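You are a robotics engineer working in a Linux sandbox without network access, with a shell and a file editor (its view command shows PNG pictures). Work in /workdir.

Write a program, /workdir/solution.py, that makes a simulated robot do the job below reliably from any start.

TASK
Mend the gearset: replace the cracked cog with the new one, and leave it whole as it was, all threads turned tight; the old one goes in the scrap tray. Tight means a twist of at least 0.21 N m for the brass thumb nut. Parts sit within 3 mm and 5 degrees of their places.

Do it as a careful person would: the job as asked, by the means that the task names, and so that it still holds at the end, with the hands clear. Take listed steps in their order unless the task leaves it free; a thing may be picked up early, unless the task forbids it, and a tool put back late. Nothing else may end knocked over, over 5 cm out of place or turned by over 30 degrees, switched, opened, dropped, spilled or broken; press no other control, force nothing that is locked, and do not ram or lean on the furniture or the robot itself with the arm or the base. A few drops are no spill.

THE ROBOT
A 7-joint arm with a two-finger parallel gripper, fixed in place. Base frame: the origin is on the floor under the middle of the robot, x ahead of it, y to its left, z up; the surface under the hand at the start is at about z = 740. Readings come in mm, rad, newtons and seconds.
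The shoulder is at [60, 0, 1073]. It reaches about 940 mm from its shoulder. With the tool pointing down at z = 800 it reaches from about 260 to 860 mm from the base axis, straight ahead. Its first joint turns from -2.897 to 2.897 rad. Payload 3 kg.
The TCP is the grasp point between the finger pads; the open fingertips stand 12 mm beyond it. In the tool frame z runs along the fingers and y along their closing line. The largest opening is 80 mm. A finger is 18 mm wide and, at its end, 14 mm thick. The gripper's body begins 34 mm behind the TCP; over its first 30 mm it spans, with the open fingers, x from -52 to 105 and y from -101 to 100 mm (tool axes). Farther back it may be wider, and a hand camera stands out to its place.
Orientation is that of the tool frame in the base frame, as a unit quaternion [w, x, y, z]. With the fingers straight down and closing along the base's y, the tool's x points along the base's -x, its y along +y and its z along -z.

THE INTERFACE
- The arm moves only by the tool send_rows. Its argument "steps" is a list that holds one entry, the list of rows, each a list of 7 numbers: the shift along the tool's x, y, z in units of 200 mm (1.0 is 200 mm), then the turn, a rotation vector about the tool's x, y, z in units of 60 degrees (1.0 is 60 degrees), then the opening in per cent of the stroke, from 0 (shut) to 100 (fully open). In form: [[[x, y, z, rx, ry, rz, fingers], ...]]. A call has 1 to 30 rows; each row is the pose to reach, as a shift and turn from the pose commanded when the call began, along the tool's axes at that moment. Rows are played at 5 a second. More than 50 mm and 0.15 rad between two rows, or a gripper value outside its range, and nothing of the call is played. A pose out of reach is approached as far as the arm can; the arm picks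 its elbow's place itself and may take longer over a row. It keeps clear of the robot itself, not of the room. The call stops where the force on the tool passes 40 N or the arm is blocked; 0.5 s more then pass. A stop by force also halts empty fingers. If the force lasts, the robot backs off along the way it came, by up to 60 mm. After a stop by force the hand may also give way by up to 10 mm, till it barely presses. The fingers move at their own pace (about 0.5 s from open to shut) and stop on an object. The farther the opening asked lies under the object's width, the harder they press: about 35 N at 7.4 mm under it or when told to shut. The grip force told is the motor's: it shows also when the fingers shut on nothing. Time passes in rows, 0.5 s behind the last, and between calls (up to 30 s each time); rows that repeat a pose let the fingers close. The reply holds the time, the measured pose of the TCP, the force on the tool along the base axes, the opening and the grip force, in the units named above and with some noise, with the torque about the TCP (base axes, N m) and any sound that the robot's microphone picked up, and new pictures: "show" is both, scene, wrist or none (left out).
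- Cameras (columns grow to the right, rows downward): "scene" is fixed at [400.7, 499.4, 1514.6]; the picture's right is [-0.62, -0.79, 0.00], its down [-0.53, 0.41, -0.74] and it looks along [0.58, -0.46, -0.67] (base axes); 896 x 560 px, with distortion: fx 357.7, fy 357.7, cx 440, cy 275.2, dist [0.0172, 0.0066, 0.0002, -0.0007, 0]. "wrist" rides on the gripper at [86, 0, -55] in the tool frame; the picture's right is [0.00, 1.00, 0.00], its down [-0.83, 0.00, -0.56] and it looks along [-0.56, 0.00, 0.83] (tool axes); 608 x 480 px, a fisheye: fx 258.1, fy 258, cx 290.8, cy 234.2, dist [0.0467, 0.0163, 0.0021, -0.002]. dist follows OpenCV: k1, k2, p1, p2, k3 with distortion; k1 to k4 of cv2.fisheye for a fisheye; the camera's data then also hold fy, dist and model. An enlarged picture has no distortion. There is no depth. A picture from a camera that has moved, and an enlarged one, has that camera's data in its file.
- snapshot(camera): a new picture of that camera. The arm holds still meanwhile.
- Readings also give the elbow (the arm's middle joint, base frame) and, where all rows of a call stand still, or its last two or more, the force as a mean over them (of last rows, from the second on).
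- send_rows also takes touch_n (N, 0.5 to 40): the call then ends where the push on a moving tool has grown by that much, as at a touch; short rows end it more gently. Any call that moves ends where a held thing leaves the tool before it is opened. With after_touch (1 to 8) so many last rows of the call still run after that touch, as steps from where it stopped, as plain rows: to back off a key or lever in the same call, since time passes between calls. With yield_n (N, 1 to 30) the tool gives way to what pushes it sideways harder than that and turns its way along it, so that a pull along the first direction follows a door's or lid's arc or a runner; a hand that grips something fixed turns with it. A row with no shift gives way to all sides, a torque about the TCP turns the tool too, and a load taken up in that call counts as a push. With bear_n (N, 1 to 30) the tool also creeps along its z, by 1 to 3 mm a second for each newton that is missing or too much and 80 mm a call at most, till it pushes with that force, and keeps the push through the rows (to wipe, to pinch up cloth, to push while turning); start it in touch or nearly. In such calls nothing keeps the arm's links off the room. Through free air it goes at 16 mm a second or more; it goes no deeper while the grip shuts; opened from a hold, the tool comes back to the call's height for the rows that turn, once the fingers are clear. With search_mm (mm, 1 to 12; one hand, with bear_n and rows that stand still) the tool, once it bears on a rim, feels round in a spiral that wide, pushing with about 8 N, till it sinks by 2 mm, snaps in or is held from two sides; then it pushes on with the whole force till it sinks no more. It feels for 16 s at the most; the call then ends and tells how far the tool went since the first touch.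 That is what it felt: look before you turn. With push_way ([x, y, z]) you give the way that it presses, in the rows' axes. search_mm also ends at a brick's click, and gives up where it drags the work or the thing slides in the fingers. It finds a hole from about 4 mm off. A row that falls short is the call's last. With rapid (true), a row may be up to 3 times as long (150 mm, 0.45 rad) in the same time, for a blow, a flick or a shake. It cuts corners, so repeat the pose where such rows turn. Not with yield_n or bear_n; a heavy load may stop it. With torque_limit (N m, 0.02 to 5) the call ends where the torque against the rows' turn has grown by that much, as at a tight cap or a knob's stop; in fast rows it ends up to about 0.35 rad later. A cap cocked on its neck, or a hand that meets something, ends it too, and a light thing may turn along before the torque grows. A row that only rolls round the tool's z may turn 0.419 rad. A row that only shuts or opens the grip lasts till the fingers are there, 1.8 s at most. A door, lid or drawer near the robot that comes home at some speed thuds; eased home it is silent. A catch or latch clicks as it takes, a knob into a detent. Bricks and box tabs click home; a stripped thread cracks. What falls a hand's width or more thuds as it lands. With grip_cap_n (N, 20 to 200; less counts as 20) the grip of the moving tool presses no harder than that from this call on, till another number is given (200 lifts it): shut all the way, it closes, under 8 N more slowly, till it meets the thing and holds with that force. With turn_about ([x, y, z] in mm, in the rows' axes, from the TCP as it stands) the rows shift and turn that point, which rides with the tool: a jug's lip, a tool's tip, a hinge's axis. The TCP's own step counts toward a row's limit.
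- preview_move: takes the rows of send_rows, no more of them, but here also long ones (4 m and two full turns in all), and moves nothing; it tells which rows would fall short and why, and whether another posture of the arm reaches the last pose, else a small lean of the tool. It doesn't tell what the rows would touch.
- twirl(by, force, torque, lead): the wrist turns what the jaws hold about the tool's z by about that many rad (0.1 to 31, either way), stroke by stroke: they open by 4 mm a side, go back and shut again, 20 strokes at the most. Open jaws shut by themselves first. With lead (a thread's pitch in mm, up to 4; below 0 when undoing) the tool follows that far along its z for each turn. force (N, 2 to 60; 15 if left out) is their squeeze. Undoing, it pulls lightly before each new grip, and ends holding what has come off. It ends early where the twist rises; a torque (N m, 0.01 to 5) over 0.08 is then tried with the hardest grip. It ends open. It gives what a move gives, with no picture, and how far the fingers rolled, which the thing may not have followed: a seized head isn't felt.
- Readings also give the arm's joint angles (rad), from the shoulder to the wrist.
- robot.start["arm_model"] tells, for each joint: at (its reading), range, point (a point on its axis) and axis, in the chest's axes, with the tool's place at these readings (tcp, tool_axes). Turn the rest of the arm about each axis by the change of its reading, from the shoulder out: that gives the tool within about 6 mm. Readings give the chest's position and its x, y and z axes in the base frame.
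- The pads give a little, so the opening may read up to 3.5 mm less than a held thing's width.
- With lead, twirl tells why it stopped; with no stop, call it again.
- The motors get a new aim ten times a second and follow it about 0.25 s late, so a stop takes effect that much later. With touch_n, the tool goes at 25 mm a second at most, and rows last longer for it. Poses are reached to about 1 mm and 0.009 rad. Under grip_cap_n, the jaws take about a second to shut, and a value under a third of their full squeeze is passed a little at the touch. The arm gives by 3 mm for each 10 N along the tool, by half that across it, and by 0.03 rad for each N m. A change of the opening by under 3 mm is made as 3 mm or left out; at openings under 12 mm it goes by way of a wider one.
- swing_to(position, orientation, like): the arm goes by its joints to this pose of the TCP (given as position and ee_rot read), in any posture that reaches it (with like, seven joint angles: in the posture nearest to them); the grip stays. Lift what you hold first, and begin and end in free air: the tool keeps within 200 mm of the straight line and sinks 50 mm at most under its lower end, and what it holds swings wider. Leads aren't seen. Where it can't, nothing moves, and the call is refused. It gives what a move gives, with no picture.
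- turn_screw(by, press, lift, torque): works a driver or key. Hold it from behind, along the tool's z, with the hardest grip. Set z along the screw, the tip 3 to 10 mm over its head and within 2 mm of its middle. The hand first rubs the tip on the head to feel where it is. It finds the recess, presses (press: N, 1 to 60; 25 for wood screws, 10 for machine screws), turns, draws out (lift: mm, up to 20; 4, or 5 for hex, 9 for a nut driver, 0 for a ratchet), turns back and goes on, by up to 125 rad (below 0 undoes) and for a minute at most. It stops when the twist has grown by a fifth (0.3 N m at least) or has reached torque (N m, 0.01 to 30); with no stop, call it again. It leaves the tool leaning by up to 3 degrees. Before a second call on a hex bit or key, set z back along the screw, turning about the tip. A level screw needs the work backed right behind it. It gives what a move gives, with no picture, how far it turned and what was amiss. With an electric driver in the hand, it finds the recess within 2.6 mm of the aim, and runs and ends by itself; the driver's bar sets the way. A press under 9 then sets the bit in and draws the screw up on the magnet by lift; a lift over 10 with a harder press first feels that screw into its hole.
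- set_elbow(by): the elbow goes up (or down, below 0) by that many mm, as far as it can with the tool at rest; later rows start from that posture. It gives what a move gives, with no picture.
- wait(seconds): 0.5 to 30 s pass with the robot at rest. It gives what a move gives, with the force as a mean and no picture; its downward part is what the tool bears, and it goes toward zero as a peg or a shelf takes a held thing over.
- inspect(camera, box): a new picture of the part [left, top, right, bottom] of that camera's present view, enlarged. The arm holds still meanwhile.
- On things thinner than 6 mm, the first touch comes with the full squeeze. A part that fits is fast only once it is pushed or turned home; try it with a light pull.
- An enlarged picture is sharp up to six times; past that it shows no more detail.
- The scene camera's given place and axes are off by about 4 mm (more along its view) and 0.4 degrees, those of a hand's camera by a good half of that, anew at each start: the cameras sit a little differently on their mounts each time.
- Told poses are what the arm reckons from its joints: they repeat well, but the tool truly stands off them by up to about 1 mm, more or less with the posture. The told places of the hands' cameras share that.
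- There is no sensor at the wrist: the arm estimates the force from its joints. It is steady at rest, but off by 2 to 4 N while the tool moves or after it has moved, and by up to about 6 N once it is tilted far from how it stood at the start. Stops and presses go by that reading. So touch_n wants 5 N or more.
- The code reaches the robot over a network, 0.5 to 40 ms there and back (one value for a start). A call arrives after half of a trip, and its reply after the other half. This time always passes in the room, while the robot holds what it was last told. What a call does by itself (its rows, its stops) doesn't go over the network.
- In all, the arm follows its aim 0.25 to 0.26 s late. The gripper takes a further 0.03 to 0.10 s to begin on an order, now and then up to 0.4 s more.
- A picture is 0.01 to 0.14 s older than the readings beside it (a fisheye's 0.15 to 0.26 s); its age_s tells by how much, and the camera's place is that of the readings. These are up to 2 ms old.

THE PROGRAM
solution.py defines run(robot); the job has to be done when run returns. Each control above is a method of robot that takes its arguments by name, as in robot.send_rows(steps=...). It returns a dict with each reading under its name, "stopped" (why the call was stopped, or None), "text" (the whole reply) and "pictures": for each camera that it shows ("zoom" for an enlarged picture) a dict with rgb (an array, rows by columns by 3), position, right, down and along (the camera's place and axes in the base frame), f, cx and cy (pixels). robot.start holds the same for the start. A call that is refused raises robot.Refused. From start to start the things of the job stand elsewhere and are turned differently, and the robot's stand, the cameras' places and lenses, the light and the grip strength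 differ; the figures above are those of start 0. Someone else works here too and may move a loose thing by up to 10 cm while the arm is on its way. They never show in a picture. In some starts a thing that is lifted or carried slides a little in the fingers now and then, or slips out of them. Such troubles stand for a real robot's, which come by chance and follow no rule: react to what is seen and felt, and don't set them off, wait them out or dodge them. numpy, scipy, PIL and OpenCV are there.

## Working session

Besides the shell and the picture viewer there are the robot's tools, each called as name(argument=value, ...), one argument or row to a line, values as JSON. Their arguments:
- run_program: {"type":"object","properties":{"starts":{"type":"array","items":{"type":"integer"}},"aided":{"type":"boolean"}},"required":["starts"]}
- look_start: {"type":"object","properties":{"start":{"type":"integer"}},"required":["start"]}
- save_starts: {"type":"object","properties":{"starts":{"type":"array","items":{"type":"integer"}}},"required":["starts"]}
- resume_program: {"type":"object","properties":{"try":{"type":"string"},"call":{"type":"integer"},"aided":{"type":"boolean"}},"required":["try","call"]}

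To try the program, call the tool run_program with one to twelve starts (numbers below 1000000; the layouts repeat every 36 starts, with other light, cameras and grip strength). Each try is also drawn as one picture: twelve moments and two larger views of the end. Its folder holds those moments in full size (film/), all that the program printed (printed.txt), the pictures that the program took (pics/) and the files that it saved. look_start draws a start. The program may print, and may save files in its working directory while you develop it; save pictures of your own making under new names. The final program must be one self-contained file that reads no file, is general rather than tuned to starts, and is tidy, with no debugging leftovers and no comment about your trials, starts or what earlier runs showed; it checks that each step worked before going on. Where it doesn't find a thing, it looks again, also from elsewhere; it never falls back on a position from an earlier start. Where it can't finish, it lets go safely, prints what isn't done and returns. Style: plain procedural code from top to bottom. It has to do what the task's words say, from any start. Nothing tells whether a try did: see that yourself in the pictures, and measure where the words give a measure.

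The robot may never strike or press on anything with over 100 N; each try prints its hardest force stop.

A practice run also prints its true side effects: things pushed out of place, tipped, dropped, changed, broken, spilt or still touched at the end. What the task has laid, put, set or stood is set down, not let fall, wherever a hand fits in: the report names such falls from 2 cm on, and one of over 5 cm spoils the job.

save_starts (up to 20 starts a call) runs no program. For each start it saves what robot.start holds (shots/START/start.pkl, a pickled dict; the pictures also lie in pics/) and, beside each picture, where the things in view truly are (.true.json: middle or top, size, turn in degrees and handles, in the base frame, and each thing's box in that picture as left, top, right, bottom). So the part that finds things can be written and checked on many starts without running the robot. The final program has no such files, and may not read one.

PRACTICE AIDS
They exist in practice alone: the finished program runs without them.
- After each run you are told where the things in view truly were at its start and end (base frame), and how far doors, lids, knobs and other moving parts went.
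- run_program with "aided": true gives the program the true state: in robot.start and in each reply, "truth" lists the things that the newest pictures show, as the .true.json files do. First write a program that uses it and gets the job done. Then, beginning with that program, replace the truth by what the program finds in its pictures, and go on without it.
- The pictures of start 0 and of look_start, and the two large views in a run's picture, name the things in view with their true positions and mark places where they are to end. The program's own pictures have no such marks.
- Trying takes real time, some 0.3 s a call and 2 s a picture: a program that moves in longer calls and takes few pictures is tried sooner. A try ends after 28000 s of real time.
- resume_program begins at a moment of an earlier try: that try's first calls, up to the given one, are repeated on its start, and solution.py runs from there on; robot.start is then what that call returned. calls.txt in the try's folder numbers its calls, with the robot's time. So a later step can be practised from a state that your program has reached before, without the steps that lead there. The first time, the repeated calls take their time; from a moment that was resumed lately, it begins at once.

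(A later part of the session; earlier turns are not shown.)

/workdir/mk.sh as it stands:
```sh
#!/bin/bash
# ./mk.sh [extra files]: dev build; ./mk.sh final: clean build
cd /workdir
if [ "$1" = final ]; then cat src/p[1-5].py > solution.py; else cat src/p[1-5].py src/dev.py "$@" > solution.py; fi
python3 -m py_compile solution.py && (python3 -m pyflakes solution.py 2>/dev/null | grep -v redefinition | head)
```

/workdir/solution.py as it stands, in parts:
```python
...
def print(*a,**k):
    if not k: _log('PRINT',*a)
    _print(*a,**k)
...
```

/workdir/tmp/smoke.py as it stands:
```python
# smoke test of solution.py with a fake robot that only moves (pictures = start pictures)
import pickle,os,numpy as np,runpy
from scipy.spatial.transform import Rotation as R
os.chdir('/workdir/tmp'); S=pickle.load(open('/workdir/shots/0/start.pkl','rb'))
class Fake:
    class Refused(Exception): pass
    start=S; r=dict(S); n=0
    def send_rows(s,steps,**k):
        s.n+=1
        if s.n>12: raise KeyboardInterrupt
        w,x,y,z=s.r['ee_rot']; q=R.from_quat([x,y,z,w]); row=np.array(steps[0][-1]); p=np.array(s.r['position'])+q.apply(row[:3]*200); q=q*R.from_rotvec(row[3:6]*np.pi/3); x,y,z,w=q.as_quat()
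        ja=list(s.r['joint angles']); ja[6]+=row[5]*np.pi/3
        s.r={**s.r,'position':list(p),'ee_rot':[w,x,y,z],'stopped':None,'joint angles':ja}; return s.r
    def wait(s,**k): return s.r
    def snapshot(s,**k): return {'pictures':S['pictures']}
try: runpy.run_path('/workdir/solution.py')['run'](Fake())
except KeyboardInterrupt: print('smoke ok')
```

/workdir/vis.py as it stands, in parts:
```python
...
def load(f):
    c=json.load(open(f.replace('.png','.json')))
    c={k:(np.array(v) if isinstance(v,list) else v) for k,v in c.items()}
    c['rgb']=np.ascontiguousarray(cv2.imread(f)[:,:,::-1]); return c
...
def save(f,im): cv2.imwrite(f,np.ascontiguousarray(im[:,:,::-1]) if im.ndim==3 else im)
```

```bash
cd /workdir; for s in 17 26 18; do echo == $s; awk '/fit COG x3/{b[n++]=$0;next}{if(n>5){for(i=n-4;i<n;i++)print substr(b[i],15,95); print ""} n=0}' runs/035_start$s/log.txt; done
```

```text
== 17
 [ 70.4 894.1 740. ] tilt0/0 yaw-55.1 a=0.88 0.8s err[-0.6  0.1  0. ] dyaw9.9 tilt0
 [ 71.3 898.3 747.1] tilt32/-105 yaw-31.6 a=0.90 0.7s err[-2.  -3.9  4.7] dyaw-6.6 tilt0
 [ 75.4 889.4 766.2] tilt140/125 yaw144.4 a=0.89 0.7s err[-1.6  3.8 -2. ] dyaw9.4 tilt0
 [ 73.8 889.  765.1] tilt143/117 yaw147.7 a=0.89 0.7s err[-1.6  3.7 -3.6] dyaw-7.3 tilt0

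 [ 73.1 893.8 740. ] tilt0/0 yaw-85.9 a=0.93 1.3s err[-0.9 -1.2  0. ] dyaw9.1 tilt0
 [ 72.9 893.6 739.2] tilt4/90 yaw-64.5 a=0.93 1.6s err[-1.1 -0.3 -0.9] dyaw-9.5 tilt0
 [ 84.4 892.9 754. ] tilt110/179 yaw-93.0 a=0.85 1.3s err[-4.6 -1.8 -7.5] dyaw2.0 tilt0
 [ 72.5 893.6 739. ] tilt5/66 yaw-83.8 a=0.93 1.2s err[-0.9 -0.  -1. ] dyaw-8.8 tilt0

 [ 65.9 899.3 740. ] tilt0/0 yaw-104.7 a=0.91 1.7s err[-0.1 -0.7  0. ] dyaw-9.7 tilt0
 [ 73.2 905.2 758.9] tilt137/-139 yaw13.9 a=0.83 1.6s err[-1.  -2.1 -8.8] dyaw8.9 tilt0
 [ 54.9 899.8 756. ] tilt114/-3 yaw-89.1 a=0.84 1.6s err[ 3.5 -1.1 -6.5] dyaw5.9 tilt0
 [ 66.4 899.2 738.9] tilt6/112 yaw-105.6 a=0.91 1.7s err[-0.2  0.6 -1.1] dyaw9.4 tilt0

== 26
 [149.3 890.8 740. ] tilt0/0 yaw-54.1 a=0.87 0.8s err[0.3 0.8 0. ] dyaw8.9 tilt0
 [153.4 895.  768.4] tilt141/-140 yaw-52.6 a=0.84 0.7s err[-3.3 -1.5 -0.1] dyaw-9.6 tilt0
 [154.7 886.7 767.8] tilt139/132 yaw143.5 a=0.90 0.7s err[-1.4  4.6 -0.2] dyaw6.5 tilt0
 [148.7 890.9 744. ] tilt7/-80 yaw-53.3 a=0.91 0.7s err[ 0.1 -1.1  3.9] dyaw9.7 tilt0

 [115.9 898.8 740. ] tilt0/0 yaw-74.3 a=0.95 1.3s err[-0.1 -1.2  0. ] dyaw9.7 tilt0
 [127.  897.4 756. ] tilt115/179 yaw-96.4 a=0.84 1.6s err[-3.5 -2.4 -6.7] dyaw7.6 tilt0
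 [115.8 898.5 739.7] tilt4/96 yaw-73.5 a=0.94 1.3s err[-0.3 -0.5 -0.3] dyaw-9.5 tilt0
 [115.6 898.4 739.6] tilt4/85 yaw-73.0 a=0.94 1.4s err[-0.3 -0.4 -0.4] dyaw-9.0 tilt0

 [113.2 895.2 740. ] tilt0/0 yaw-79.2 a=0.92 1.7s err[-0.8  0.2  0. ] dyaw9.8 tilt0
 [119.7 900.9 759.4] tilt138/-138 yaw-11.0 a=0.84 1.6s err[-2.3 -1.2 -8.5] dyaw-2.0 tilt0
 [102.2 896.1 754.5] tilt110/-4 yaw-94.3 a=0.85 1.5s err[ 3.3  0.1 -6.9] dyaw-5.3 tilt0
 [113.7 895.2 739.3] tilt3/125 yaw-80.0 a=0.91 1.7s err[-0.9  1.  -0.7] dyaw9.0 tilt0

== 18
 [778.3 499.8 740. ] tilt0/0 yaw-97.0 a=0.88 0.9s err[0.3 0.8 0. ] dyaw10.0 tilt0
 [771.6 503.3 758.9] tilt132/-20 yaw-89.7 a=0.82 0.9s err[ 4.7  0.1 -7.7] dyaw-2.7 tilt0
 [777.4 485.  756.8] tilt88/91 yaw-176.2 a=0.80 0.8s err[-0.9  2.   1.4] dyaw-9.2 tilt0
 [778.3 499.  741.2] tilt7/83 yaw-96.9 a=0.86 1.0s err[0.5 2.  1.1] dyaw-9.9 tilt0

 [738.2 593.  740. ] tilt0/0 yaw-98.3 a=0.93 1.4s err[-0.8  1.   0. ] dyaw-9.3 tilt0
 [736.4 603.7 758.9] tilt123/-86 yaw82.7 a=0.81 1.1s err[-1.7 -1.7 -5.8] dyaw-8.3 tilt0
 [745.3 584.2 755.5] tilt113/133 yaw-151.5 a=0.85 1.3s err[-3.7  3.  -6.7] dyaw-2.5 tilt0
 [737.4 592.8 739.6] tilt7/28 yaw-96.8 a=0.92 1.6s err[ 0.1  1.8 -0.5] dyaw-7.8 tilt0

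 [731.4 609.1 740. ] tilt0/0 yaw-115.8 a=0.85 1.7s err[1.4 2.1 0. ] dyaw2.2 tilt0
 [730.4 617.7 756.1] tilt116/-93 yaw132.1 a=0.79 1.6s err[-0.3 -3.6 -7. ] dyaw-9.9 tilt0
 [722.6 615.4 757.7] tilt117/-50 yaw-143.1 a=0.82 1.7s err[ 1.7 -2.6 -5.6] dyaw-5.1 tilt0
 [730.  606.8 739.4] tilt7/58 yaw-108.8 a=0.88 1.7s err[ 1.   1.5 -0.7] dyaw9.2 tilt0

 [732.5 608.4 740. ] tilt0/0 yaw-109.7 a=0.72 0.7s err[2.5 1.4 0. ] dyaw8.3 tilt0
 [728.1 606.6 748.9] tilt16/30 yaw-125.5 a=0.86 0.8s err[2.  1.9 8.2] dyaw-7.5 tilt0
 [732.9 610.  755.9] tilt37/-130 yaw-104.8 a=0.84 0.8s err[-3.3 -4.4 12.7] dyaw-6.8 tilt0
 [733.3 608.9 749.7] tilt25/-153 yaw-105.1 a=0.86 0.8s err[-2.7 -1.1  8.2] dyaw-7.1 tilt0

 [735.9 605.8 740. ] tilt0/0 yaw-114.0 a=0.92 1.2s err[-1.1 -0.2  0. ] dyaw-10.0 tilt0
 [735.4 605.  739.9] tilt6/55 yaw-92.9 a=0.91 1.2s err[-0.5  0.5 -0.2] dyaw-8.9 tilt0
 [742.9 596.5 755.9] tilt114/134 yaw-147.5 a=0.84 1.1s err[-4.2  1.1 -6.6] dyaw-3.5 tilt0
 [735.3 605.5 739.7] tilt7/38 yaw-112.6 a=0.92 1.1s err[-0.2  0.6 -0.4] dyaw-8.6 tilt0
```

```bash
cd /workdir; cp -r src src_035; ./mk.sh final; awk 'length>120{print FILENAME": "FNR}' solution.py; python3 tmp/smoke.py; wc -l solution.py; md5sum solution.py; python3 - <<'E'
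import re,ast
s=open('/workdir/solution.py').read()
t=ast.parse(s)
names=[n.name for n in t.body if isinstance(n,(ast.FunctionDef,ast.ClassDef))]+[x.id for n in t.body if isinstance(n,ast.Assign) for tg in n.targets for x in ast.walk(tg) if isinstance(x,ast.Name)]
print([n for n in names if len(re.findall(r'\b'+n+r'\b',s))<2])
print(re.findall(r'.*(?:open\(|truth|import os|pickle|#(?! -)).*',s))
E
```

```text
smoke ok
1576 solution.py
687a5bd06aa22aa76d8d64065de985a1  solution.py
['run']
['# A state of the tool is (x, y, z, lean about x, lean about y, yaw); its yaw counts whole turns.', "# The gripper's body, the box at its back, the camera, its bracket and the wrist, in tool axes.", '# Balls that cover the wrist and the forearm: back along the forearm, to its left, and the radius.']
```

run_program(
  starts=[200,203,206,209,212,215,218,221,224,227,230,233],
)

```text
start 200: the program ran to its end; ended at 970 s after 230 calls; force stops 0; side effects: none; picture: runs/036_start200/film.png
truly, at the start (base frame, mm): ring gear middle [635.0, 245.0, 762.0], turned -90.0 degrees; sun gear middle [635.0, 245.0, 792.0], turned -90.0 degrees; cog middle [555.0, 479.0, 756.0], turned 178.0 degrees; cog middle [657.0, 207.0, 770.0], turned -60.0 degrees; cog middle [657.0, 283.0, 770.0], turned 60.0 degrees; clear guard middle [635.0, 245.0, 801.0], turned -90.0 degrees; brass thumb nut middle [635.0, 349.0, 803.0], turned -90.0 degrees; brass thumb nut middle [635.0, 141.0, 803.0], turned -90.0 degrees; red hand knob middle [635.0, 245.0, 823.0], turned -90.0 degrees; cracked cog middle [591.0, 245.0, 770.0], turned 180.0 degrees; scrap tray top [661.0, -16.0, 744.0], turned -112.0 degrees; scrap tray middle [661.0, -16.0, 755.0], turned -112.0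 degrees
truly, at the end (base frame, mm): ring gear middle [635.0, 245.0, 762.0], turned -90.0 degrees; sun gear middle [635.0, 245.0, 792.0], turned -90.0 degrees; cog middle [591.0, 245.0, 770.0], turned 177.0 degrees; cog middle [657.0, 207.0, 770.0], turned -60.0 degrees; cog middle [657.0, 283.0, 770.0], turned 60.0 degrees; clear guard middle [636.0, 244.0, 801.0], turned -90.0 degrees; brass thumb nut middle [635.0, 349.0, 803.0], turned 155.0 degrees; brass thumb nut middle [635.0, 141.0, 803.0], turned 124.0 degrees; red hand knob middle [635.0, 245.0, 823.0], turned -91.0 degrees; cracked cog middle [662.0, -17.0, 760.0], turned 146.0 degrees; scrap tray top [661.0, -16.0, 744.0], turned -112.0 degrees; leaflet middle [856.0, 213.0, 873.0], turned -93.0 degrees; scrap tray middle [661.0, -16.0, 755.0], turned -112.0 degrees
The gearset is mended and the cracked cog is in the scrap tray.

start 203: the program ran to its end; ended at 955 s after 232 calls; force stops 0; side effects: none; picture: runs/036_start203/film.png
truly, at the start (base frame, mm): ring gear middle [635.0, 245.0, 762.0], turned -90.0 degrees; sun gear middle [635.0, 245.0, 792.0], turned -90.0 degrees; cog middle [471.0, 390.0, 756.0], turned 62.0 degrees; cog middle [657.0, 207.0, 770.0], turned -60.0 degrees; cog middle [657.0, 283.0, 770.0], turned 60.0 degrees; clear guard middle [635.0, 245.0, 801.0], turned -90.0 degrees; brass thumb nut middle [635.0, 349.0, 803.0], turned -90.0 degrees; brass thumb nut middle [635.0, 141.0, 803.0], turned -90.0 degrees; red hand knob middle [635.0, 245.0, 823.0], turned -90.0 degrees; cracked cog middle [591.0, 245.0, 770.0], turned -180.0 degrees; scrap tray top [772.0, -46.0, 744.0], turned -89.0 degrees; scrap tray middle [772.0, -46.0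, 755.0], turned -89.0 degrees
truly, at the end (base frame, mm): ring gear middle [634.0, 246.0, 762.0], turned -92.0 degrees; sun gear middle [635.0, 245.0, 792.0], turned -86.0 degrees; cog middle [591.0, 245.0, 770.0], turned 56.0 degrees; cog middle [657.0, 207.0, 770.0], turned -65.0 degrees; cog middle [657.0, 283.0, 770.0], turned 58.0 degrees; clear guard middle [635.0, 245.0, 801.0], turned -90.0 degrees; brass thumb nut middle [635.0, 349.0, 803.0], turned -23.0 degrees; brass thumb nut middle [635.0, 141.0, 803.0], turned -114.0 degrees; red hand knob middle [635.0, 245.0, 823.0], turned -89.0 degrees; cracked cog middle [774.0, -45.0, 760.0], turned 175.0 degrees; scrap tray top [772.0, -46.0, 744.0], turned -89.0 degrees; leaflet middle [868.0, 259.0, 873.0], turned -90.0 degrees
The gearset is mended and the cracked cog is in the scrap tray.

start 206: the program ran to its end; ended at 1082 s after 250 calls; force stops 0; side effects: none; picture: runs/036_start206/film.png
truly, at the start (base frame, mm): ring gear middle [382.0, 658.0, 762.0], turned -45.0 degrees; sun gear middle [382.0, 658.0, 792.0], turned -45.0 degrees; cog middle [145.0, 823.0, 756.0], turned -105.0 degrees; cog middle [424.0, 646.0, 770.0], turned -15.0 degrees; cog middle [370.0, 700.0, 770.0], turned 105.0 degrees; clear guard middle [382.0, 658.0, 801.0], turned -45.0 degrees; brass thumb nut middle [308.0, 731.0, 803.0], turned -45.0 degrees; brass thumb nut middle [455.0, 584.0, 803.0], turned -45.0 degrees; red hand knob middle [382.0, 658.0, 823.0], turned -45.0 degrees; cracked cog middle [351.0, 627.0, 770.0], turned -135.0 degrees; scrap tray top [653.0, 431.0, 744.0], turned -29.0 degrees
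truly, at the end (base frame, mm): ring gear middle [381.0, 658.0, 762.0], turned -45.0 degrees; sun gear middle [382.0, 657.0, 793.0], turned -44.0 degrees; cog middle [351.0, 627.0, 770.0], turned -116.0 degrees; cog middle [424.0, 646.0, 770.0], turned -15.0 degrees; cog middle [370.0, 700.0, 770.0], turned 105.0 degrees; clear guard middle [382.0, 657.0, 801.0], turned -46.0 degrees; brass thumb nut middle [308.0, 731.0, 803.0], turned -7.0 degrees; brass thumb nut middle [455.0, 584.0, 803.0], turned 20.0 degrees; red hand knob middle [382.0, 657.0, 823.0], turned -45.0 degrees; cracked cog middle [653.0, 431.0, 760.0], turned -172.0 degrees; scrap tray top [653.0, 431.0, 744.0], turned -29.0 degrees; leaflet middle [513.0, 869.0, 873.0], turned -47.0 degrees
The gearset is mended and the cracked cog is in the scrap tray.

start 209: the program ran to its end; ended at 945 s after 230 calls; force stops 0; side effects: none; picture: runs/036_start209/film.png
truly, at the start (base frame, mm): ring gear middle [635.0, 95.0, 762.0], turned -90.0 degrees; sun gear middle [635.0, 95.0, 792.0], turned -90.0 degrees; cog middle [552.0, 301.0, 756.0], turned -12.0 degrees; cog middle [657.0, 57.0, 770.0], turned -60.0 degrees; cog middle [657.0, 133.0, 770.0], turned 60.0 degrees; clear guard middle [635.0, 95.0, 801.0], turned -90.0 degrees; brass thumb nut middle [635.0, 199.0, 803.0], turned -90.0 degrees; brass thumb nut middle [635.0, -9.0, 803.0], turned -90.0 degrees; red hand knob middle [635.0, 95.0, 823.0], turned -90.0 degrees; cracked cog middle [591.0, 95.0, 770.0], turned 180.0 degrees; scrap tray top [676.0, -250.0, 744.0], turned -86.0 degrees
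truly, at the end (base frame, mm): ring gear middle [635.0, 95.0, 762.0], turned -90.0 degrees; sun gear middle [635.0, 95.0, 792.0], turned -89.0 degrees; cog middle [591.0, 95.0, 770.0], turned -2.0 degrees; cog middle [657.0, 57.0, 770.0], turned -60.0 degrees; cog middle [657.0, 133.0, 770.0], turned 60.0 degrees; clear guard middle [635.0, 95.0, 801.0], turned -90.0 degrees; brass thumb nut middle [635.0, 199.0, 803.0], turned 11.0 degrees; brass thumb nut middle [635.0, -9.0, 803.0], turned -57.0 degrees; red hand knob middle [635.0, 95.0, 823.0], turned -89.0 degrees; cracked cog middle [677.0, -249.0, 760.0], turned 143.0 degrees; scrap tray top [676.0, -250.0, 744.0], turned -86.0 degrees; leaflet middle [874.0, 117.0, 873.0], turned -87.0 degrees
The gearset is mended and the cracked cog is in the scrap tray.

start 212: the program ran to its end; ended at 963 s after 230 calls; force stops 0; side effects: none; picture: runs/036_start212/film.png
truly, at the start (base frame, mm): ring gear middle [685.0, 145.0, 762.0], turned -90.0 degrees; sun gear middle [685.0, 145.0, 792.0], turned -90.0 degrees; cog middle [636.0, 433.0, 756.0], turned 31.0 degrees; cog middle [707.0, 107.0, 770.0], turned -60.0 degrees; cog middle [707.0, 183.0, 770.0], turned 60.0 degrees; clear guard middle [685.0, 145.0, 801.0], turned -90.0 degrees; brass thumb nut middle [685.0, 249.0, 803.0], turned -90.0 degrees; brass thumb nut middle [685.0, 41.0, 803.0], turned -90.0 degrees; red hand knob middle [685.0, 145.0, 823.0], turned -90.0 degrees; cracked cog middle [641.0, 145.0, 770.0], turned 180.0 degrees; scrap tray top [629.0, -76.0, 744.0], turned -75.0 degrees
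truly, at the end (base frame, mm): ring gear middle [685.0, 145.0, 762.0], turned -90.0 degrees; sun gear middle [685.0, 145.0, 792.0], turned -89.0 degrees; cog middle [641.0, 144.0, 770.0], turned 40.0 degrees; cog middle [707.0, 107.0, 770.0], turned -60.0 degrees; cog middle [707.0, 183.0, 770.0], turned 60.0 degrees; clear guard middle [685.0, 145.0, 801.0], turned -90.0 degrees; brass thumb nut middle [685.0, 249.0, 803.0], turned -53.0 degrees; brass thumb nut middle [685.0, 41.0, 803.0], turned -26.0 degrees; red hand knob middle [685.0, 145.0, 823.0], turned -88.0 degrees; cracked cog middle [630.0, -76.0, 760.0], turned 145.0 degrees; scrap tray top [629.0, -76.0, 744.0], turned -75.0 degrees; leaflet middle [933.0, 94.0, 873.0], turned -89.0 degrees; scrap tray middle [629.0, -76.0, 755.0], turned -75.0 degrees
The gearset is mended and the cracked cog is in the scrap tray.

start 215: the program ran to its end; ended at 962 s after 235 calls; force stops 0; side effects: none; picture: runs/036_start215/film.png
truly, at the start (base frame, mm): ring gear middle [685.0, 195.0, 762.0], turned -90.0 degrees; sun gear middle [685.0, 195.0, 792.0], turned -90.0 degrees; cog middle [448.0, 352.0, 756.0], turned -68.0 degrees; cog middle [707.0, 157.0, 770.0], turned -60.0 degrees; cog middle [707.0, 233.0, 770.0], turned 60.0 degrees; clear guard middle [685.0, 195.0, 801.0], turned -90.0 degrees; brass thumb nut middle [685.0, 299.0, 803.0], turned -90.0 degrees; brass thumb nut middle [685.0, 91.0, 803.0], turned -90.0 degrees; red hand knob middle [685.0, 195.0, 823.0], turned -90.0 degrees; cracked cog middle [641.0, 195.0, 770.0], turned 180.0 degrees; scrap tray top [769.0, -144.0, 744.0], turned -114.0 degrees
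truly, at the end (base frame, mm): ring gear middle [684.0, 195.0, 762.0], turned -90.0 degrees; sun gear middle [685.0, 195.0, 792.0], turned -89.0 degrees; cog middle [641.0, 195.0, 770.0], turned -20.0 degrees; cog middle [707.0, 157.0, 770.0], turned -61.0 degrees; cog middle [707.0, 233.0, 770.0], turned 60.0 degrees; clear guard middle [685.0, 194.0, 801.0], turned -90.0 degrees; brass thumb nut middle [685.0, 299.0, 803.0], turned -23.0 degrees; brass thumb nut middle [685.0, 91.0, 803.0], turned -24.0 degrees; red hand knob middle [685.0, 195.0, 823.0], turned -91.0 degrees; cracked cog middle [770.0, -144.0, 760.0], turned 110.0 degrees; scrap tray top [769.0, -144.0, 744.0], turned -114.0 degrees; leaflet middle [927.0, 182.0, 873.0], turned -90.0 degrees
The gearset is mended and the cracked cog is in the scrap tray.

start 218: the program ran to its end; ended at 979 s after 235 calls; force stops 0; side effects: none; picture: runs/036_start218/film.png
truly, at the start (base frame, mm): ring gear middle [685.0, 245.0, 762.0], turned -90.0 degrees; sun gear middle [685.0, 245.0, 792.0], turned -90.0 degrees; cog middle [524.0, 408.0, 756.0], turned -149.0 degrees; cog middle [707.0, 207.0, 770.0], turned -60.0 degrees; cog middle [707.0, 283.0, 770.0], turned 60.0 degrees; clear guard middle [685.0, 245.0, 801.0], turned -90.0 degrees; brass thumb nut middle [685.0, 349.0, 803.0], turned -90.0 degrees; brass thumb nut middle [685.0, 141.0, 803.0], turned -90.0 degrees; red hand knob middle [685.0, 245.0, 823.0], turned -90.0 degrees; cracked cog middle [641.0, 245.0, 770.0], turned 180.0 degrees; scrap tray top [741.0, 10.0, 744.0], turned -84.0 degrees
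truly, at the end (base frame, mm): ring gear middle [685.0, 245.0, 762.0], turned -90.0 degrees; sun gear middle [685.0, 245.0, 792.0], turned -91.0 degrees; cog middle [641.0, 245.0, 770.0], turned -138.0 degrees; cog middle [707.0, 207.0, 770.0], turned -60.0 degrees; cog middle [707.0, 283.0, 770.0], turned 60.0 degrees; clear guard middle [686.0, 245.0, 801.0], turned -90.0 degrees; brass thumb nut middle [685.0, 349.0, 803.0], turned -53.0 degrees; brass thumb nut middle [685.0, 141.0, 803.0], turned 152.0 degrees; red hand knob middle [685.0, 245.0, 823.0], turned -91.0 degrees; cracked cog middle [742.0, 8.0, 760.0], turned 135.0 degrees; scrap tray top [741.0, 10.0, 744.0], turned -84.0 degrees; leaflet middle [920.0, 244.0, 873.0], turned -91.0 degrees; scrap tray middle [741.0, 10.0, 755.0], turned -84.0 degrees
The gearset is mended and the cracked cog is in the scrap tray.

start 221: the program ran to its end; ended at 954 s after 232 calls; force stops 0; side effects: none; picture: runs/036_start221/film.png
truly, at the start (base frame, mm): ring gear middle [417.0, 622.0, 762.0], turned -45.0 degrees; sun gear middle [417.0, 622.0, 792.0], turned -45.0 degrees; cog middle [150.0, 731.0, 756.0], turned 68.0 degrees; cog middle [460.0, 611.0, 770.0], turned -15.0 degrees; cog middle [406.0, 665.0, 770.0], turned 105.0 degrees; clear guard middle [417.0, 622.0, 801.0], turned -45.0 degrees; brass thumb nut middle [344.0, 696.0, 803.0], turned -45.0 degrees; brass thumb nut middle [491.0, 549.0, 803.0], turned -45.0 degrees; red hand knob middle [417.0, 622.0, 823.0], turned -45.0 degrees; cracked cog middle [386.0, 591.0, 770.0], turned -135.0 degrees; scrap tray top [554.0, 441.0, 744.0], turned -69.0 degrees; scrap tray middle [554.0, 441.0, 755.0],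 turned -69.0 degrees
truly, at the end (base frame, mm): ring gear middle [417.0, 621.0, 762.0], turned -45.0 degrees; sun gear middle [418.0, 622.0, 792.0], turned -47.0 degrees; cog middle [386.0, 591.0, 770.0], turned 49.0 degrees; cog middle [460.0, 610.0, 770.0], turned -15.0 degrees; cog middle [406.0, 665.0, 770.0], turned 108.0 degrees; clear guard middle [418.0, 622.0, 801.0], turned -45.0 degrees; brass thumb nut middle [344.0, 696.0, 803.0], turned 19.0 degrees; brass thumb nut middle [491.0, 549.0, 803.0], turned -5.0 degrees; red hand knob middle [418.0, 622.0, 823.0], turned -46.0 degrees; cracked cog middle [555.0, 441.0, 760.0], turned -136.0 degrees; scrap tray top [554.0, 441.0, 744.0], turned -69.0 degrees; leaflet middle [591.0, 790.0, 873.0], turned -45.0 degrees; scrap tray middle [554.0, 441.0, 755.0], turned -69.0 degrees
The gearset is mended and the cracked cog is in the scrap tray.

start 224: the program ran to its end; ended at 1067 s after 258 calls; force stops 1, the hardest at 40 N; side effects: none; picture: runs/036_start224/film.png
truly, at the start (base frame, mm): ring gear middle [608.0, 332.0, 762.0], turned 135.0 degrees; sun gear middle [608.0, 332.0, 792.0], turned 135.0 degrees; cog middle [831.0, 193.0, 756.0], turned -45.0 degrees; cog middle [566.0, 344.0, 770.0], turned 165.0 degrees; cog middle [619.0, 290.0, 770.0], turned -75.0 degrees; clear guard middle [608.0, 332.0, 801.0], turned 135.0 degrees; brass thumb nut middle [682.0, 259.0, 803.0], turned 135.0 degrees; brass thumb nut middle [535.0, 406.0, 803.0], turned 135.0 degrees; red hand knob middle [608.0, 332.0, 823.0], turned 135.0 degrees; cracked cog middle [639.0, 363.0, 770.0], turned 45.0 degrees; scrap tray top [287.0, 429.0, 744.0], turned 98.0 degrees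; scrap tray middle [287.0, 429.0, 755.0], turned 98.0 degrees; leaflet middle [455.0, 134.0, 873.0], turned 137.0 degrees
truly, at the end (base frame, mm): ring gear middle [608.0, 332.0, 762.0], turned 135.0 degrees; sun gear middle [609.0, 332.0, 792.0], turned 136.0 degrees; cog middle [639.0, 363.0, 770.0], turned -117.0 degrees; cog middle [566.0, 344.0, 770.0], turned 165.0 degrees; cog middle [620.0, 290.0, 770.0], turned -75.0 degrees; clear guard middle [608.0, 332.0, 801.0], turned 135.0 degrees; brass thumb nut middle [682.0, 259.0, 803.0], turned -129.0 degrees; brass thumb nut middle [535.0, 406.0, 803.0], turned -129.0 degrees; red hand knob middle [609.0, 332.0, 823.0], turned 135.0 degrees; cracked cog middle [283.0, 428.0, 760.0], turned 117.0 degrees; scrap tray top [287.0, 429.0, 744.0], turned 98.0 degrees; leaflet middle [455.0, 134.0, 873.0], turned 137.0 degrees
Again: the nut left the fingers.
The gearset is mended and the cracked cog is in the scrap tray.

start 227: the program ran to its end; ended at 1062 s after 272 calls; force stops 0; side effects: none; picture: runs/036_start227/film.png
truly, at the start (base frame, mm): ring gear middle [685.0, 195.0, 762.0], turned -90.0 degrees; sun gear middle [685.0, 195.0, 792.0], turned -90.0 degrees; cog middle [509.0, 288.0, 756.0], turned 179.0 degrees; cog middle [707.0, 157.0, 770.0], turned -60.0 degrees; cog middle [707.0, 233.0, 770.0], turned 60.0 degrees; clear guard middle [685.0, 195.0, 801.0], turned -90.0 degrees; brass thumb nut middle [685.0, 299.0, 803.0], turned -90.0 degrees; brass thumb nut middle [685.0, 91.0, 803.0], turned -90.0 degrees; red hand knob middle [685.0, 195.0, 823.0], turned -90.0 degrees; cracked cog middle [641.0, 195.0, 770.0], turned 180.0 degrees; scrap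 tray top [676.0, -65.0, 744.0], turned -64.0 degrees; scrap tray middle [676.0, -65.0, 755.0], turned -64.0 degrees
truly, at the end (base frame, mm): ring gear middle [684.0, 194.0, 762.0], turned -90.0 degrees; sun gear middle [685.0, 195.0, 792.0], turned -92.0 degrees; cog middle [641.0, 195.0, 770.0], turned -76.0 degrees; cog middle [707.0, 156.0, 770.0], turned -61.0 degrees; cog middle [707.0, 233.0, 770.0], turned 60.0 degrees; clear guard middle [685.0, 196.0, 801.0], turned -90.0 degrees; brass thumb nut middle [685.0, 299.0, 803.0], turned -22.0 degrees; brass thumb nut middle [685.0, 91.0, 803.0], turned -116.0 degrees; red hand knob middle [685.0, 195.0, 823.0], turned -91.0 degrees; cracked cog middle [674.0, -65.0, 760.0], turned 127.0 degrees; scrap tray top [676.0, -65.0, 744.0], turned -64.0 degrees; leaflet middle [898.0, 284.0, 873.0], turned -92.0 degrees; scrap tray middle [676.0, -65.0, 755.0], turned -64.0 degrees
Again: the knob left the fingers.
Again: the cracked cog left the fingers.
The gearset is mended and the cracked cog is in the scrap tray.

start 230: the program ran to its end; ended at 1000 s after 240 calls; force stops 0; side effects: none; picture: runs/036_start230/film.png
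truly, at the start (base frame, mm): ring gear middle [452.0, 587.0, 762.0], turned -45.0 degrees; sun gear middle [452.0, 587.0, 792.0], turned -45.0 degrees; cog middle [271.0, 767.0, 756.0], turned -47.0 degrees; cog middle [495.0, 576.0, 770.0], turned -15.0 degrees; cog middle [441.0, 629.0, 770.0], turned 105.0 degrees; clear guard middle [452.0, 587.0, 801.0], turned -45.0 degrees; brass thumb nut middle [379.0, 661.0, 803.0], turned -45.0 degrees; brass thumb nut middle [526.0, 513.0, 803.0], turned -45.0 degrees; red hand knob middle [452.0, 587.0, 823.0], turned -45.0 degrees; cracked cog middle [421.0, 556.0, 770.0], turned -135.0 degrees; scrap tray top [720.0, 413.0, 744.0], turned -23.0 degrees
truly, at the end (base frame, mm): ring gear middle [452.0, 587.0, 762.0], turned -45.0 degrees; sun gear middle [453.0, 587.0, 792.0], turned -45.0 degrees; cog middle [422.0, 556.0, 770.0], turned -55.0 degrees; cog middle [495.0, 576.0, 770.0], turned -16.0 degrees; cog middle [441.0, 630.0, 770.0], turned 105.0 degrees; clear guard middle [452.0, 587.0, 801.0], turned -45.0 degrees; brass thumb nut middle [379.0, 661.0, 803.0], turned 20.0 degrees; brass thumb nut middle [526.0, 513.0, 803.0], turned 169.0 degrees; red hand knob middle [453.0, 587.0, 823.0], turned -46.0 degrees; cracked cog middle [720.0, 413.0, 760.0], turned -148.0 degrees; scrap tray top [720.0, 413.0, 744.0], turned -23.0 degrees; leaflet middle [544.0, 798.0, 873.0], turned -45.0 degrees
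The gearset is mended and the cracked cog is in the scrap tray.

start 233: the program ran to its end; ended at 1105 s after 277 calls; force stops 0; side effects: none; picture: runs/036_start233/film.png
truly, at the start (base frame, mm): ring gear middle [382.0, 658.0, 762.0], turned -45.0 degrees; sun gear middle [382.0, 658.0, 792.0], turned -45.0 degrees; cog middle [69.0, 846.0, 756.0], turned 95.0 degrees; cog middle [424.0, 646.0, 770.0], turned -15.0 degrees; cog middle [370.0, 700.0, 770.0], turned 105.0 degrees; clear guard middle [382.0, 658.0, 801.0], turned -45.0 degrees; brass thumb nut middle [308.0, 731.0, 803.0], turned -45.0 degrees; brass thumb nut middle [455.0, 584.0, 803.0], turned -45.0 degrees; red hand knob middle [382.0, 658.0, 823.0], turned -45.0 degrees; cracked cog middle [351.0, 627.0, 770.0], turned -135.0 degrees; scrap tray top [666.0, 508.0, 744.0], turned -73.0 degrees
truly, at the end (base frame, mm): ring gear middle [382.0, 657.0, 762.0], turned -45.0 degrees; sun gear middle [382.0, 657.0, 792.0], turned -46.0 degrees; cog middle [351.0, 626.0, 770.0], turned 47.0 degrees; cog middle [424.0, 646.0, 770.0], turned -15.0 degrees; cog middle [370.0, 700.0, 770.0], turned 105.0 degrees; clear guard middle [382.0, 657.0, 801.0], turned -45.0 degrees; brass thumb nut middle [308.0, 731.0, 803.0], turned -67.0 degrees; brass thumb nut middle [455.0, 584.0, 803.0], turned 169.0 degrees; red hand knob middle [382.0, 657.0, 823.0], turned -44.0 degrees; cracked cog middle [667.0, 508.0, 760.0], turned 147.0 degrees; scrap tray top [666.0, 508.0, 744.0], turned -73.0 degrees; leaflet middle [518.0, 849.0, 873.0], turned -50.0 degrees
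Again: the new cog left the fingers.
The gearset is mended and the cracked cog is in the scrap tray.
```

```bash
cd /workdir; grep -n -i "stop\|force" runs/036_start224/calls.txt | head; head -5 runs/036_start224/calls.txt; ls runs/036_start224 runs/036_start224/film; sed -n 112,140p runs/036_start203/calls.txt | tr '\n' ';'
```

```text
1 1.3 s send_rows
2 3.6 s send_rows
3 4.7 s wait
4 4.7 s snapshot
5 5.7 s send_rows
runs/036_start224:
calls.txt
film
film.png
pics
printed.txt
solution.py

runs/036_start224/film:
00_0s.png
01_18s.png
02_32s.png
03_54s.png
04_72s.png
05_278s.png
06_310s.png
07_494s.png
08_585s.png
09_738s.png
10_856s.png
11_1067s.png
112 511.6 s send_rows;113 512.7 s send_rows;114 513.8 s wait;115 513.8 s snapshot;116 518.9 s send_rows;117 519.9 s wait;118 519.9 s snapshot;119 521.5 s send_rows;120 524.6 s send_rows;121 525.5 s send_rows;122 526.8 s send_rows;123 530.0 s send_rows;124 531.0 s wait;125 531.1 s snapshot;126 532.3 s send_rows;127 535.2 s send_rows;128 539.8 s send_rows;129 541.0 s send_rows;130 541.9 s send_rows;131 543.0 s send_rows;132 544.0 s wait;133 544.0 s snapshot;134 547.2 s send_rows;135 548.2 s wait;136 548.2 s snapshot;137 549.4 s send_rows;138 552.4 s send_rows;139 553.8 s send_rows;140 555.1 s send_rows;
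```

View /workdir/runs/036_start224/film.png

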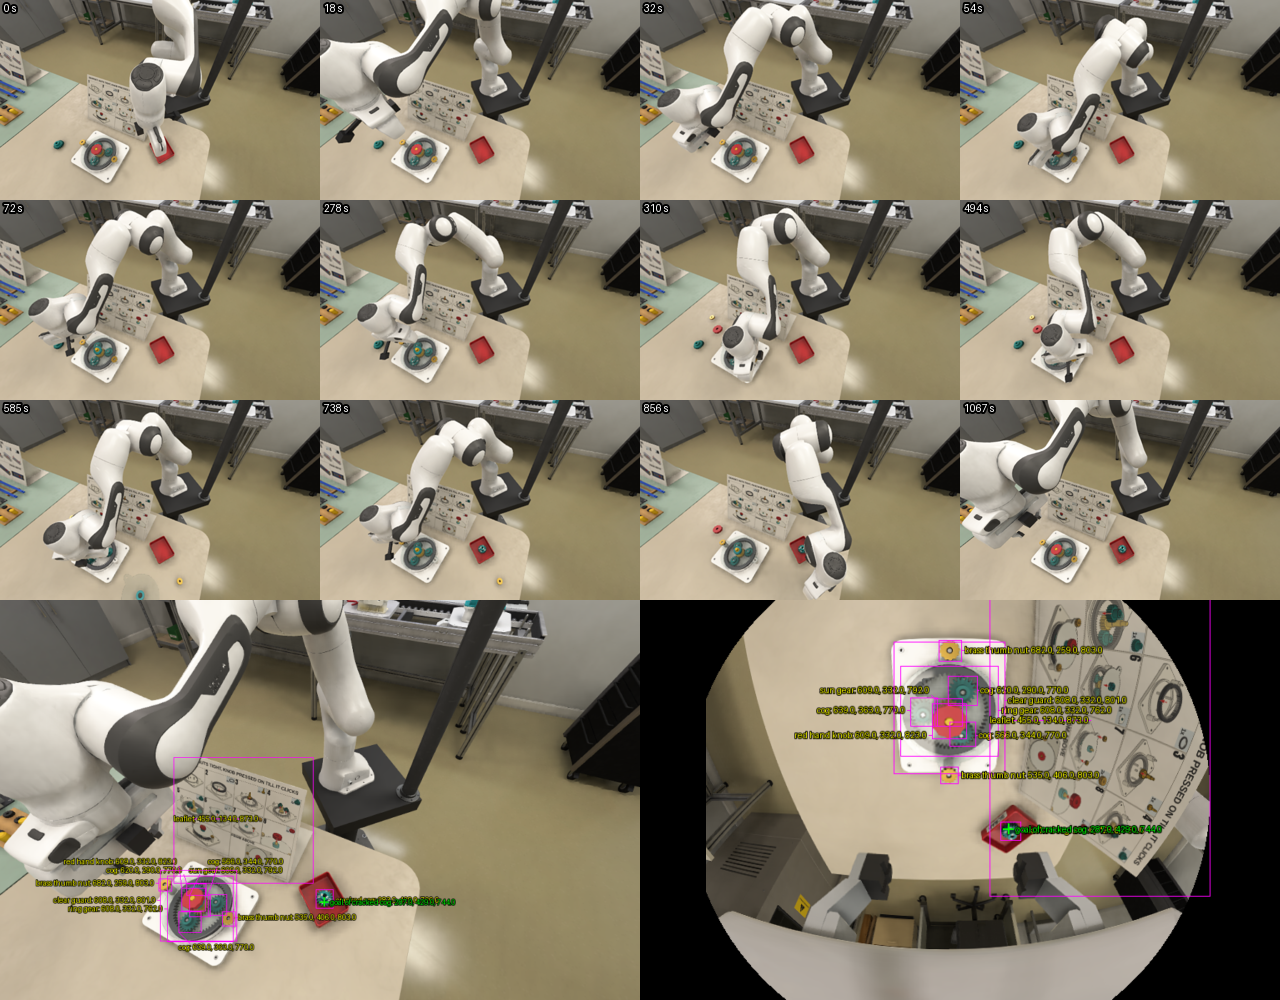

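```bash
cd /workdir; python3 - <<'E'
import difflib,re
def L(d):
    r=[l.split() for l in open(f'runs/{d}/calls.txt')]; t=[0]+[float(x[1]) for x in r]
    return [(x[3],round(t[i+1]-t[i],1),int(x[0])) for i,x in enumerate(r)]
a=L('036_start224'); b=L('033_start188')
names={}
for l in open('runs/033_start188/log.txt'):
    if l.startswith('#'): names[int(l.split()[0][1:])]=' '.join(l.split()[2:4])
# DP align
import numpy as np
n,m=len(a),len(b); D=np.zeros((n+1,m+1)); D[:,0]=np.arange(n+1)*1.5; D[0]=np.arange(m+1)*1.5
c=lambda i,j: 10 if a[i][0]!=b[j][0] else min(2.5,abs(a[i][1]-b[j][1])/(1+0.2*b[j][1]))
for i in range(n):
    for j in range(m): D[i+1,j+1]=min(D[i,j]+c(i,j),D[i,j+1]+1.5,D[i+1,j]+1.5)
i,j=n,m; out=[]
while i or j:
    if i and j and abs(D[i,j]-D[i-1,j-1]-c(i-1,j-1))<1e-9:
        if c(i-1,j-1)>0.55: out.append(f"{a[i-1]} ~ {b[j-1]} {names.get(b[j-1][2])}")
        i-=1;j-=1
    elif i and abs(D[i,j]-D[i-1,j]-1.5)<1e-9: out.append(f"{a[i-1]} extra after {names.get(b[j-1][2])}"); i-=1
    else: out.append(f"   missing {b[j-1]} {names.get(b[j-1][2])}"); j-=1
print('\n'.join(out[::-1]))
E
```

```text
('send_rows', 6.9, 31) ~ ('send_rows', 8.6, 31) reach_for>travel 6
('twirl', 61.8, 53) ~ ('twirl', 21.8, 53) unscrew>twirl twirl
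('send_rows', 4.5, 54) extra after unscrew>twirl twirl
('send_rows', 2.9, 56) extra after hold>set_fingers 1
('twirl', 61.2, 71) ~ ('twirl', 75.8, 69) unscrew>twirl twirl
('twirl', 48.9, 75) ~ ('twirl', 72.3, 73) unscrew>twirl twirl
   missing ('send_rows', 4.9, 74) twirl>open_round_nut 22
   missing ('send_rows', 2.9, 76) stand_on_table>unscrew 12
('send_rows', 4.4, 78) ~ ('send_rows', 2.9, 78) hover_over>travel 10
   missing ('set_elbow', 1.3, 79) hover_over>travel set_elbow
('send_rows', 0.9, 82) ~ ('send_rows', 2.8, 83) set_down>lower 13
('send_rows', 4.0, 84) extra after let_go>set_fingers 1
('wait', 1.0, 85) extra after let_go>set_fingers 1
('snapshot', 0.0, 86) extra after let_go>set_fingers 1
('send_rows', 4.8, 87) extra after let_go>set_fingers 1
('wait', 1.0, 88) extra after let_go>set_fingers 1
('snapshot', 0.1, 89) extra after let_go>set_fingers 1
('send_rows', 2.2, 90) ~ ('send_rows', 1.1, 85) set_down>let_go 3
('wait', 1.1, 91) extra after set_down>let_go 3
('snapshot', 0.0, 92) extra after set_down>let_go 3
('send_rows', 4.8, 93) extra after set_down>let_go 3
('send_rows', 4.8, 96) ~ ('send_rows', 3.2, 88) reach_for>travel 10
('wait', 1.0, 97) extra after reach_for>travel 10
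('snapshot', 0.0, 98) extra after reach_for>travel 10
('send_rows', 10.9, 99) extra after reach_for>travel 10
   missing ('wait', 1.0, 128) None
   missing ('snapshot', 0.1, 129) 
   missing ('send_rows', 1.9, 130) reach_for>travel 4
   missing ('set_elbow', 0.9, 131) reach_for>travel set_elbow
('send_rows', 2.6, 188) extra after twirl>open_round_nut 20
('twirl', 13.8, 189) extra after twirl>open_round_nut 20
('send_rows', 3.0, 190) extra after twirl>open_round_nut 20
('send_rows', 2.1, 200) ~ ('send_rows', 1.0, 190) <genexpr>>tighten 21
   missing ('set_elbow', 1.0, 197) reach_for>travel set_elbow
('send_rows', 4.4, 213) ~ ('send_rows', 2.8, 204) hover_over>travel 11
('send_rows', 0.7, 224) extra after tighten>set_fingers 1
```

```bash
cd /workdir; sed -n 50,112p runs/036_start224/calls.txt | tr '\n' ';'; ls runs/036_start224/pics | grep wrist.png | tr '\n' ' '; python3 - <<'E'
from PIL import Image
import glob,json
fs=[f for f in sorted(glob.glob('/workdir/runs/036_start224/pics/*wrist.png')) if 78<=int(f.split('/')[-1][:3])<=118]
print(fs)
for f in fs: print(f[-14:],json.load(open(f[:-3]+'json'))['position'])
ims=[Image.open(f).convert('RGB').resize((456,360)) for f in fs[:8]]
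m=Image.new('RGB',(456*4,720))
for i,im in enumerate(ims): m.paste(im,(456*(i%4),360*(i//4)))
m.save('/workdir/tmp/m224.png')
E
```

```text
50 146.9 s send_rows;51 211.4 s twirl;52 215.9 s send_rows;53 277.7 s twirl;54 282.2 s send_rows;55 283.7 s send_rows;56 286.6 s send_rows;57 288.1 s send_rows;58 292.4 s send_rows;59 293.3 s set_elbow;60 294.4 s wait;61 294.4 s snapshot;62 295.6 s send_rows;63 298.6 s send_rows;64 299.5 s send_rows;65 300.6 s send_rows;66 301.6 s wait;67 301.6 s snapshot;68 306.3 s send_rows;69 307.2 s send_rows;70 310.4 s send_rows;71 371.6 s twirl;72 376.1 s send_rows;73 440.6 s twirl;74 445.1 s send_rows;75 494.0 s twirl;76 494.7 s send_rows;77 496.3 s send_rows;78 500.7 s send_rows;79 501.8 s wait;80 501.8 s snapshot;81 503.2 s send_rows;82 504.1 s send_rows;83 505.3 s send_rows;84 509.3 s send_rows;85 510.3 s wait;86 510.3 s snapshot;87 515.1 s send_rows;88 516.1 s wait;89 516.2 s snapshot;90 518.4 s send_rows;91 519.5 s wait;92 519.5 s snapshot;93 524.3 s send_rows;94 525.3 s wait;95 525.3 s snapshot;96 530.1 s send_rows;97 531.1 s wait;98 531.1 s snapshot;99 542.0 s send_rows;100 542.9 s send_rows;101 545.9 s send_rows;102 546.8 s send_rows;103 549.1 s send_rows;104 553.7 s send_rows;105 554.7 s wait;106 554.7 s snapshot;107 555.8 s send_rows;108 558.8 s send_rows;109 560.2 s send_rows;110 561.3 s send_rows;111 562.3 s wait;112 562.4 s snapshot;000_wrist.png 004_wrist.png 009_wrist.png 014_wrist.png 018_wrist.png 021_wrist.png 025_wrist.png 029_wrist.png 032_wrist.png 036_wrist.png 048_wrist.png 055_wrist.png 076_wrist.png 082_wrist.png 099_wrist.png 105_wrist.png 108_wrist.png 111_wrist.png 115_wrist.png 118_wrist.png 127_wrist.png 133_wrist.png 137_wrist.png 140_wrist.png 150_wrist.png 152_wrist.png 158_wrist.png 162_wrist.png 170_wrist.png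 176_wrist.png 179_wrist.png 186_wrist.png 193_wrist.png 197_wrist.png 204_wrist.png 231_wrist.png 235_wrist.png 242_wrist.png 267_wrist.png 271_wrist.png 278_wrist.png 286_wrist.png ['/workdir/runs/036_start224/pics/082_wrist.png', '/workdir/runs/036_start224/pics/099_wrist.png', '/workdir/runs/036_start224/pics/105_wrist.png', '/workdir/runs/036_start224/pics/108_wrist.png', '/workdir/runs/036_start224/pics/111_wrist.png', '/workdir/runs/036_start224/pics/115_wrist.png', '/workdir/runs/036_start224/pics/118_wrist.png']
/082_wrist.png [841.9, -13.6, 860.4]
/099_wrist.png [326.7, 653.2, 842.8]
/105_wrist.png [319.4, 533.1, 964.0]
/108_wrist.png [178.4, 580.3, 964.2]
/111_wrist.png [146.3, 576.9, 876.1]
/115_wrist.png [335.9, 513.7, 875.8]
/118_wrist.png [296.0, 710.0, 876.3]
```

View /workdir/tmp/m224.png

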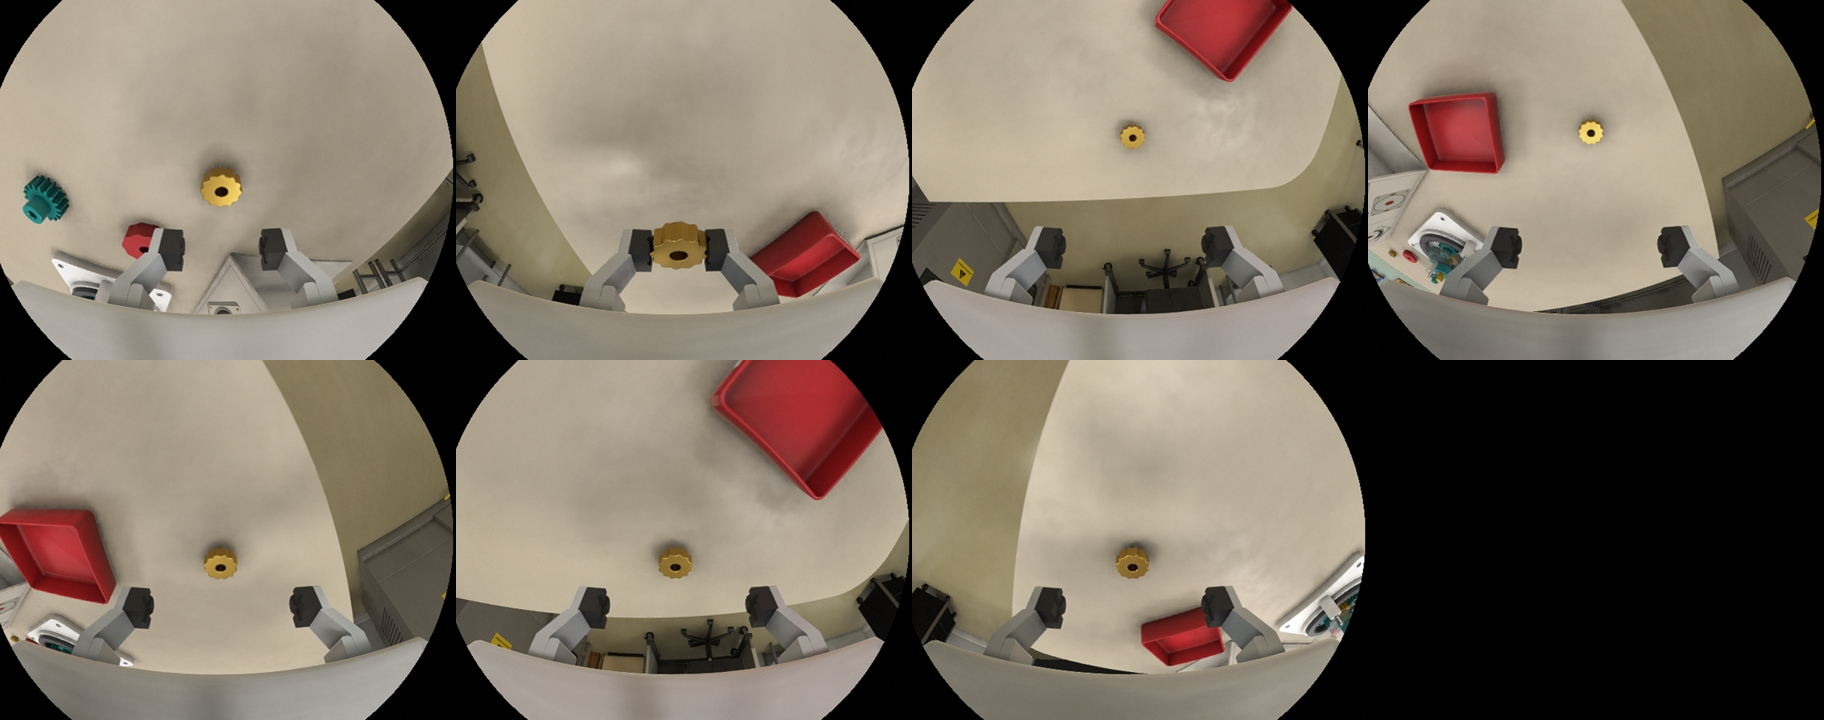

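```bash
cd /workdir; cp solution.py tmp/final_036.py; cat > solution.py <<'E'
def run(robot):
    print(robot.start["text"][:400])
E
sed -n 176,258p runs/036_start224/calls.txt | tr '\n' ';'
```

```text
176 666.5 s send_rows;177 667.8 s send_rows;178 672.1 s send_rows;179 673.1 s wait;180 673.1 s snapshot;181 674.3 s send_rows;182 676.0 s send_rows;183 738.5 s twirl;184 743.4 s send_rows;185 746.1 s send_rows;186 809.2 s twirl;187 814.1 s send_rows;188 816.7 s send_rows;189 830.5 s twirl;190 833.5 s send_rows;191 834.4 s send_rows;192 836.4 s send_rows;193 837.3 s send_rows;194 838.6 s send_rows;195 839.5 s send_rows;196 841.5 s send_rows;197 842.5 s send_rows;198 843.8 s send_rows;199 844.7 s send_rows;200 846.8 s send_rows;201 847.7 s send_rows;202 849.0 s send_rows;203 850.2 s send_rows;204 851.2 s wait;205 851.2 s snapshot;206 856.0 s send_rows;207 857.0 s wait;208 857.0 s snapshot;209 858.6 s send_rows;210 861.7 s send_rows;211 863.2 s send_rows;212 864.5 s send_rows;213 868.9 s send_rows;214 869.9 s wait;215 870.0 s snapshot;216 871.1 s send_rows;217 872.5 s send_rows;218 935.9 s twirl;219 940.8 s send_rows;220 943.8 s send_rows;221 1015.8 s twirl;222 1020.7 s send_rows;223 1021.5 s send_rows;224 1022.2 s send_rows;225 1023.2 s send_rows;226 1024.2 s send_rows;227 1025.1 s send_rows;228 1026.0 s send_rows;229 1027.1 s send_rows;230 1027.8 s send_rows;231 1028.7 s send_rows;232 1029.7 s send_rows;233 1030.7 s send_rows;234 1031.8 s send_rows;235 1032.8 s send_rows;236 1033.9 s send_rows;237 1034.9 s wait;238 1034.9 s snapshot;239 1038.9 s send_rows;240 1039.8 s set_elbow;241 1040.8 s wait;242 1040.8 s snapshot;243 1042.2 s send_rows;244 1045.3 s send_rows;245 1046.7 s send_rows;246 1048.1 s send_rows;247 1052.1 s send_rows;248 1053.1 s wait;249 1053.1 s snapshot;250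 1054.2 s send_rows;251 1056.8 s send_rows;252 1059.7 s send_rows;253 1061.2 s send_rows;254 1062.3 s send_rows;255 1063.0 s send_rows;256 1064.0 s wait;257 1064.1 s snapshot;258 1066.6 s send_rows;
```

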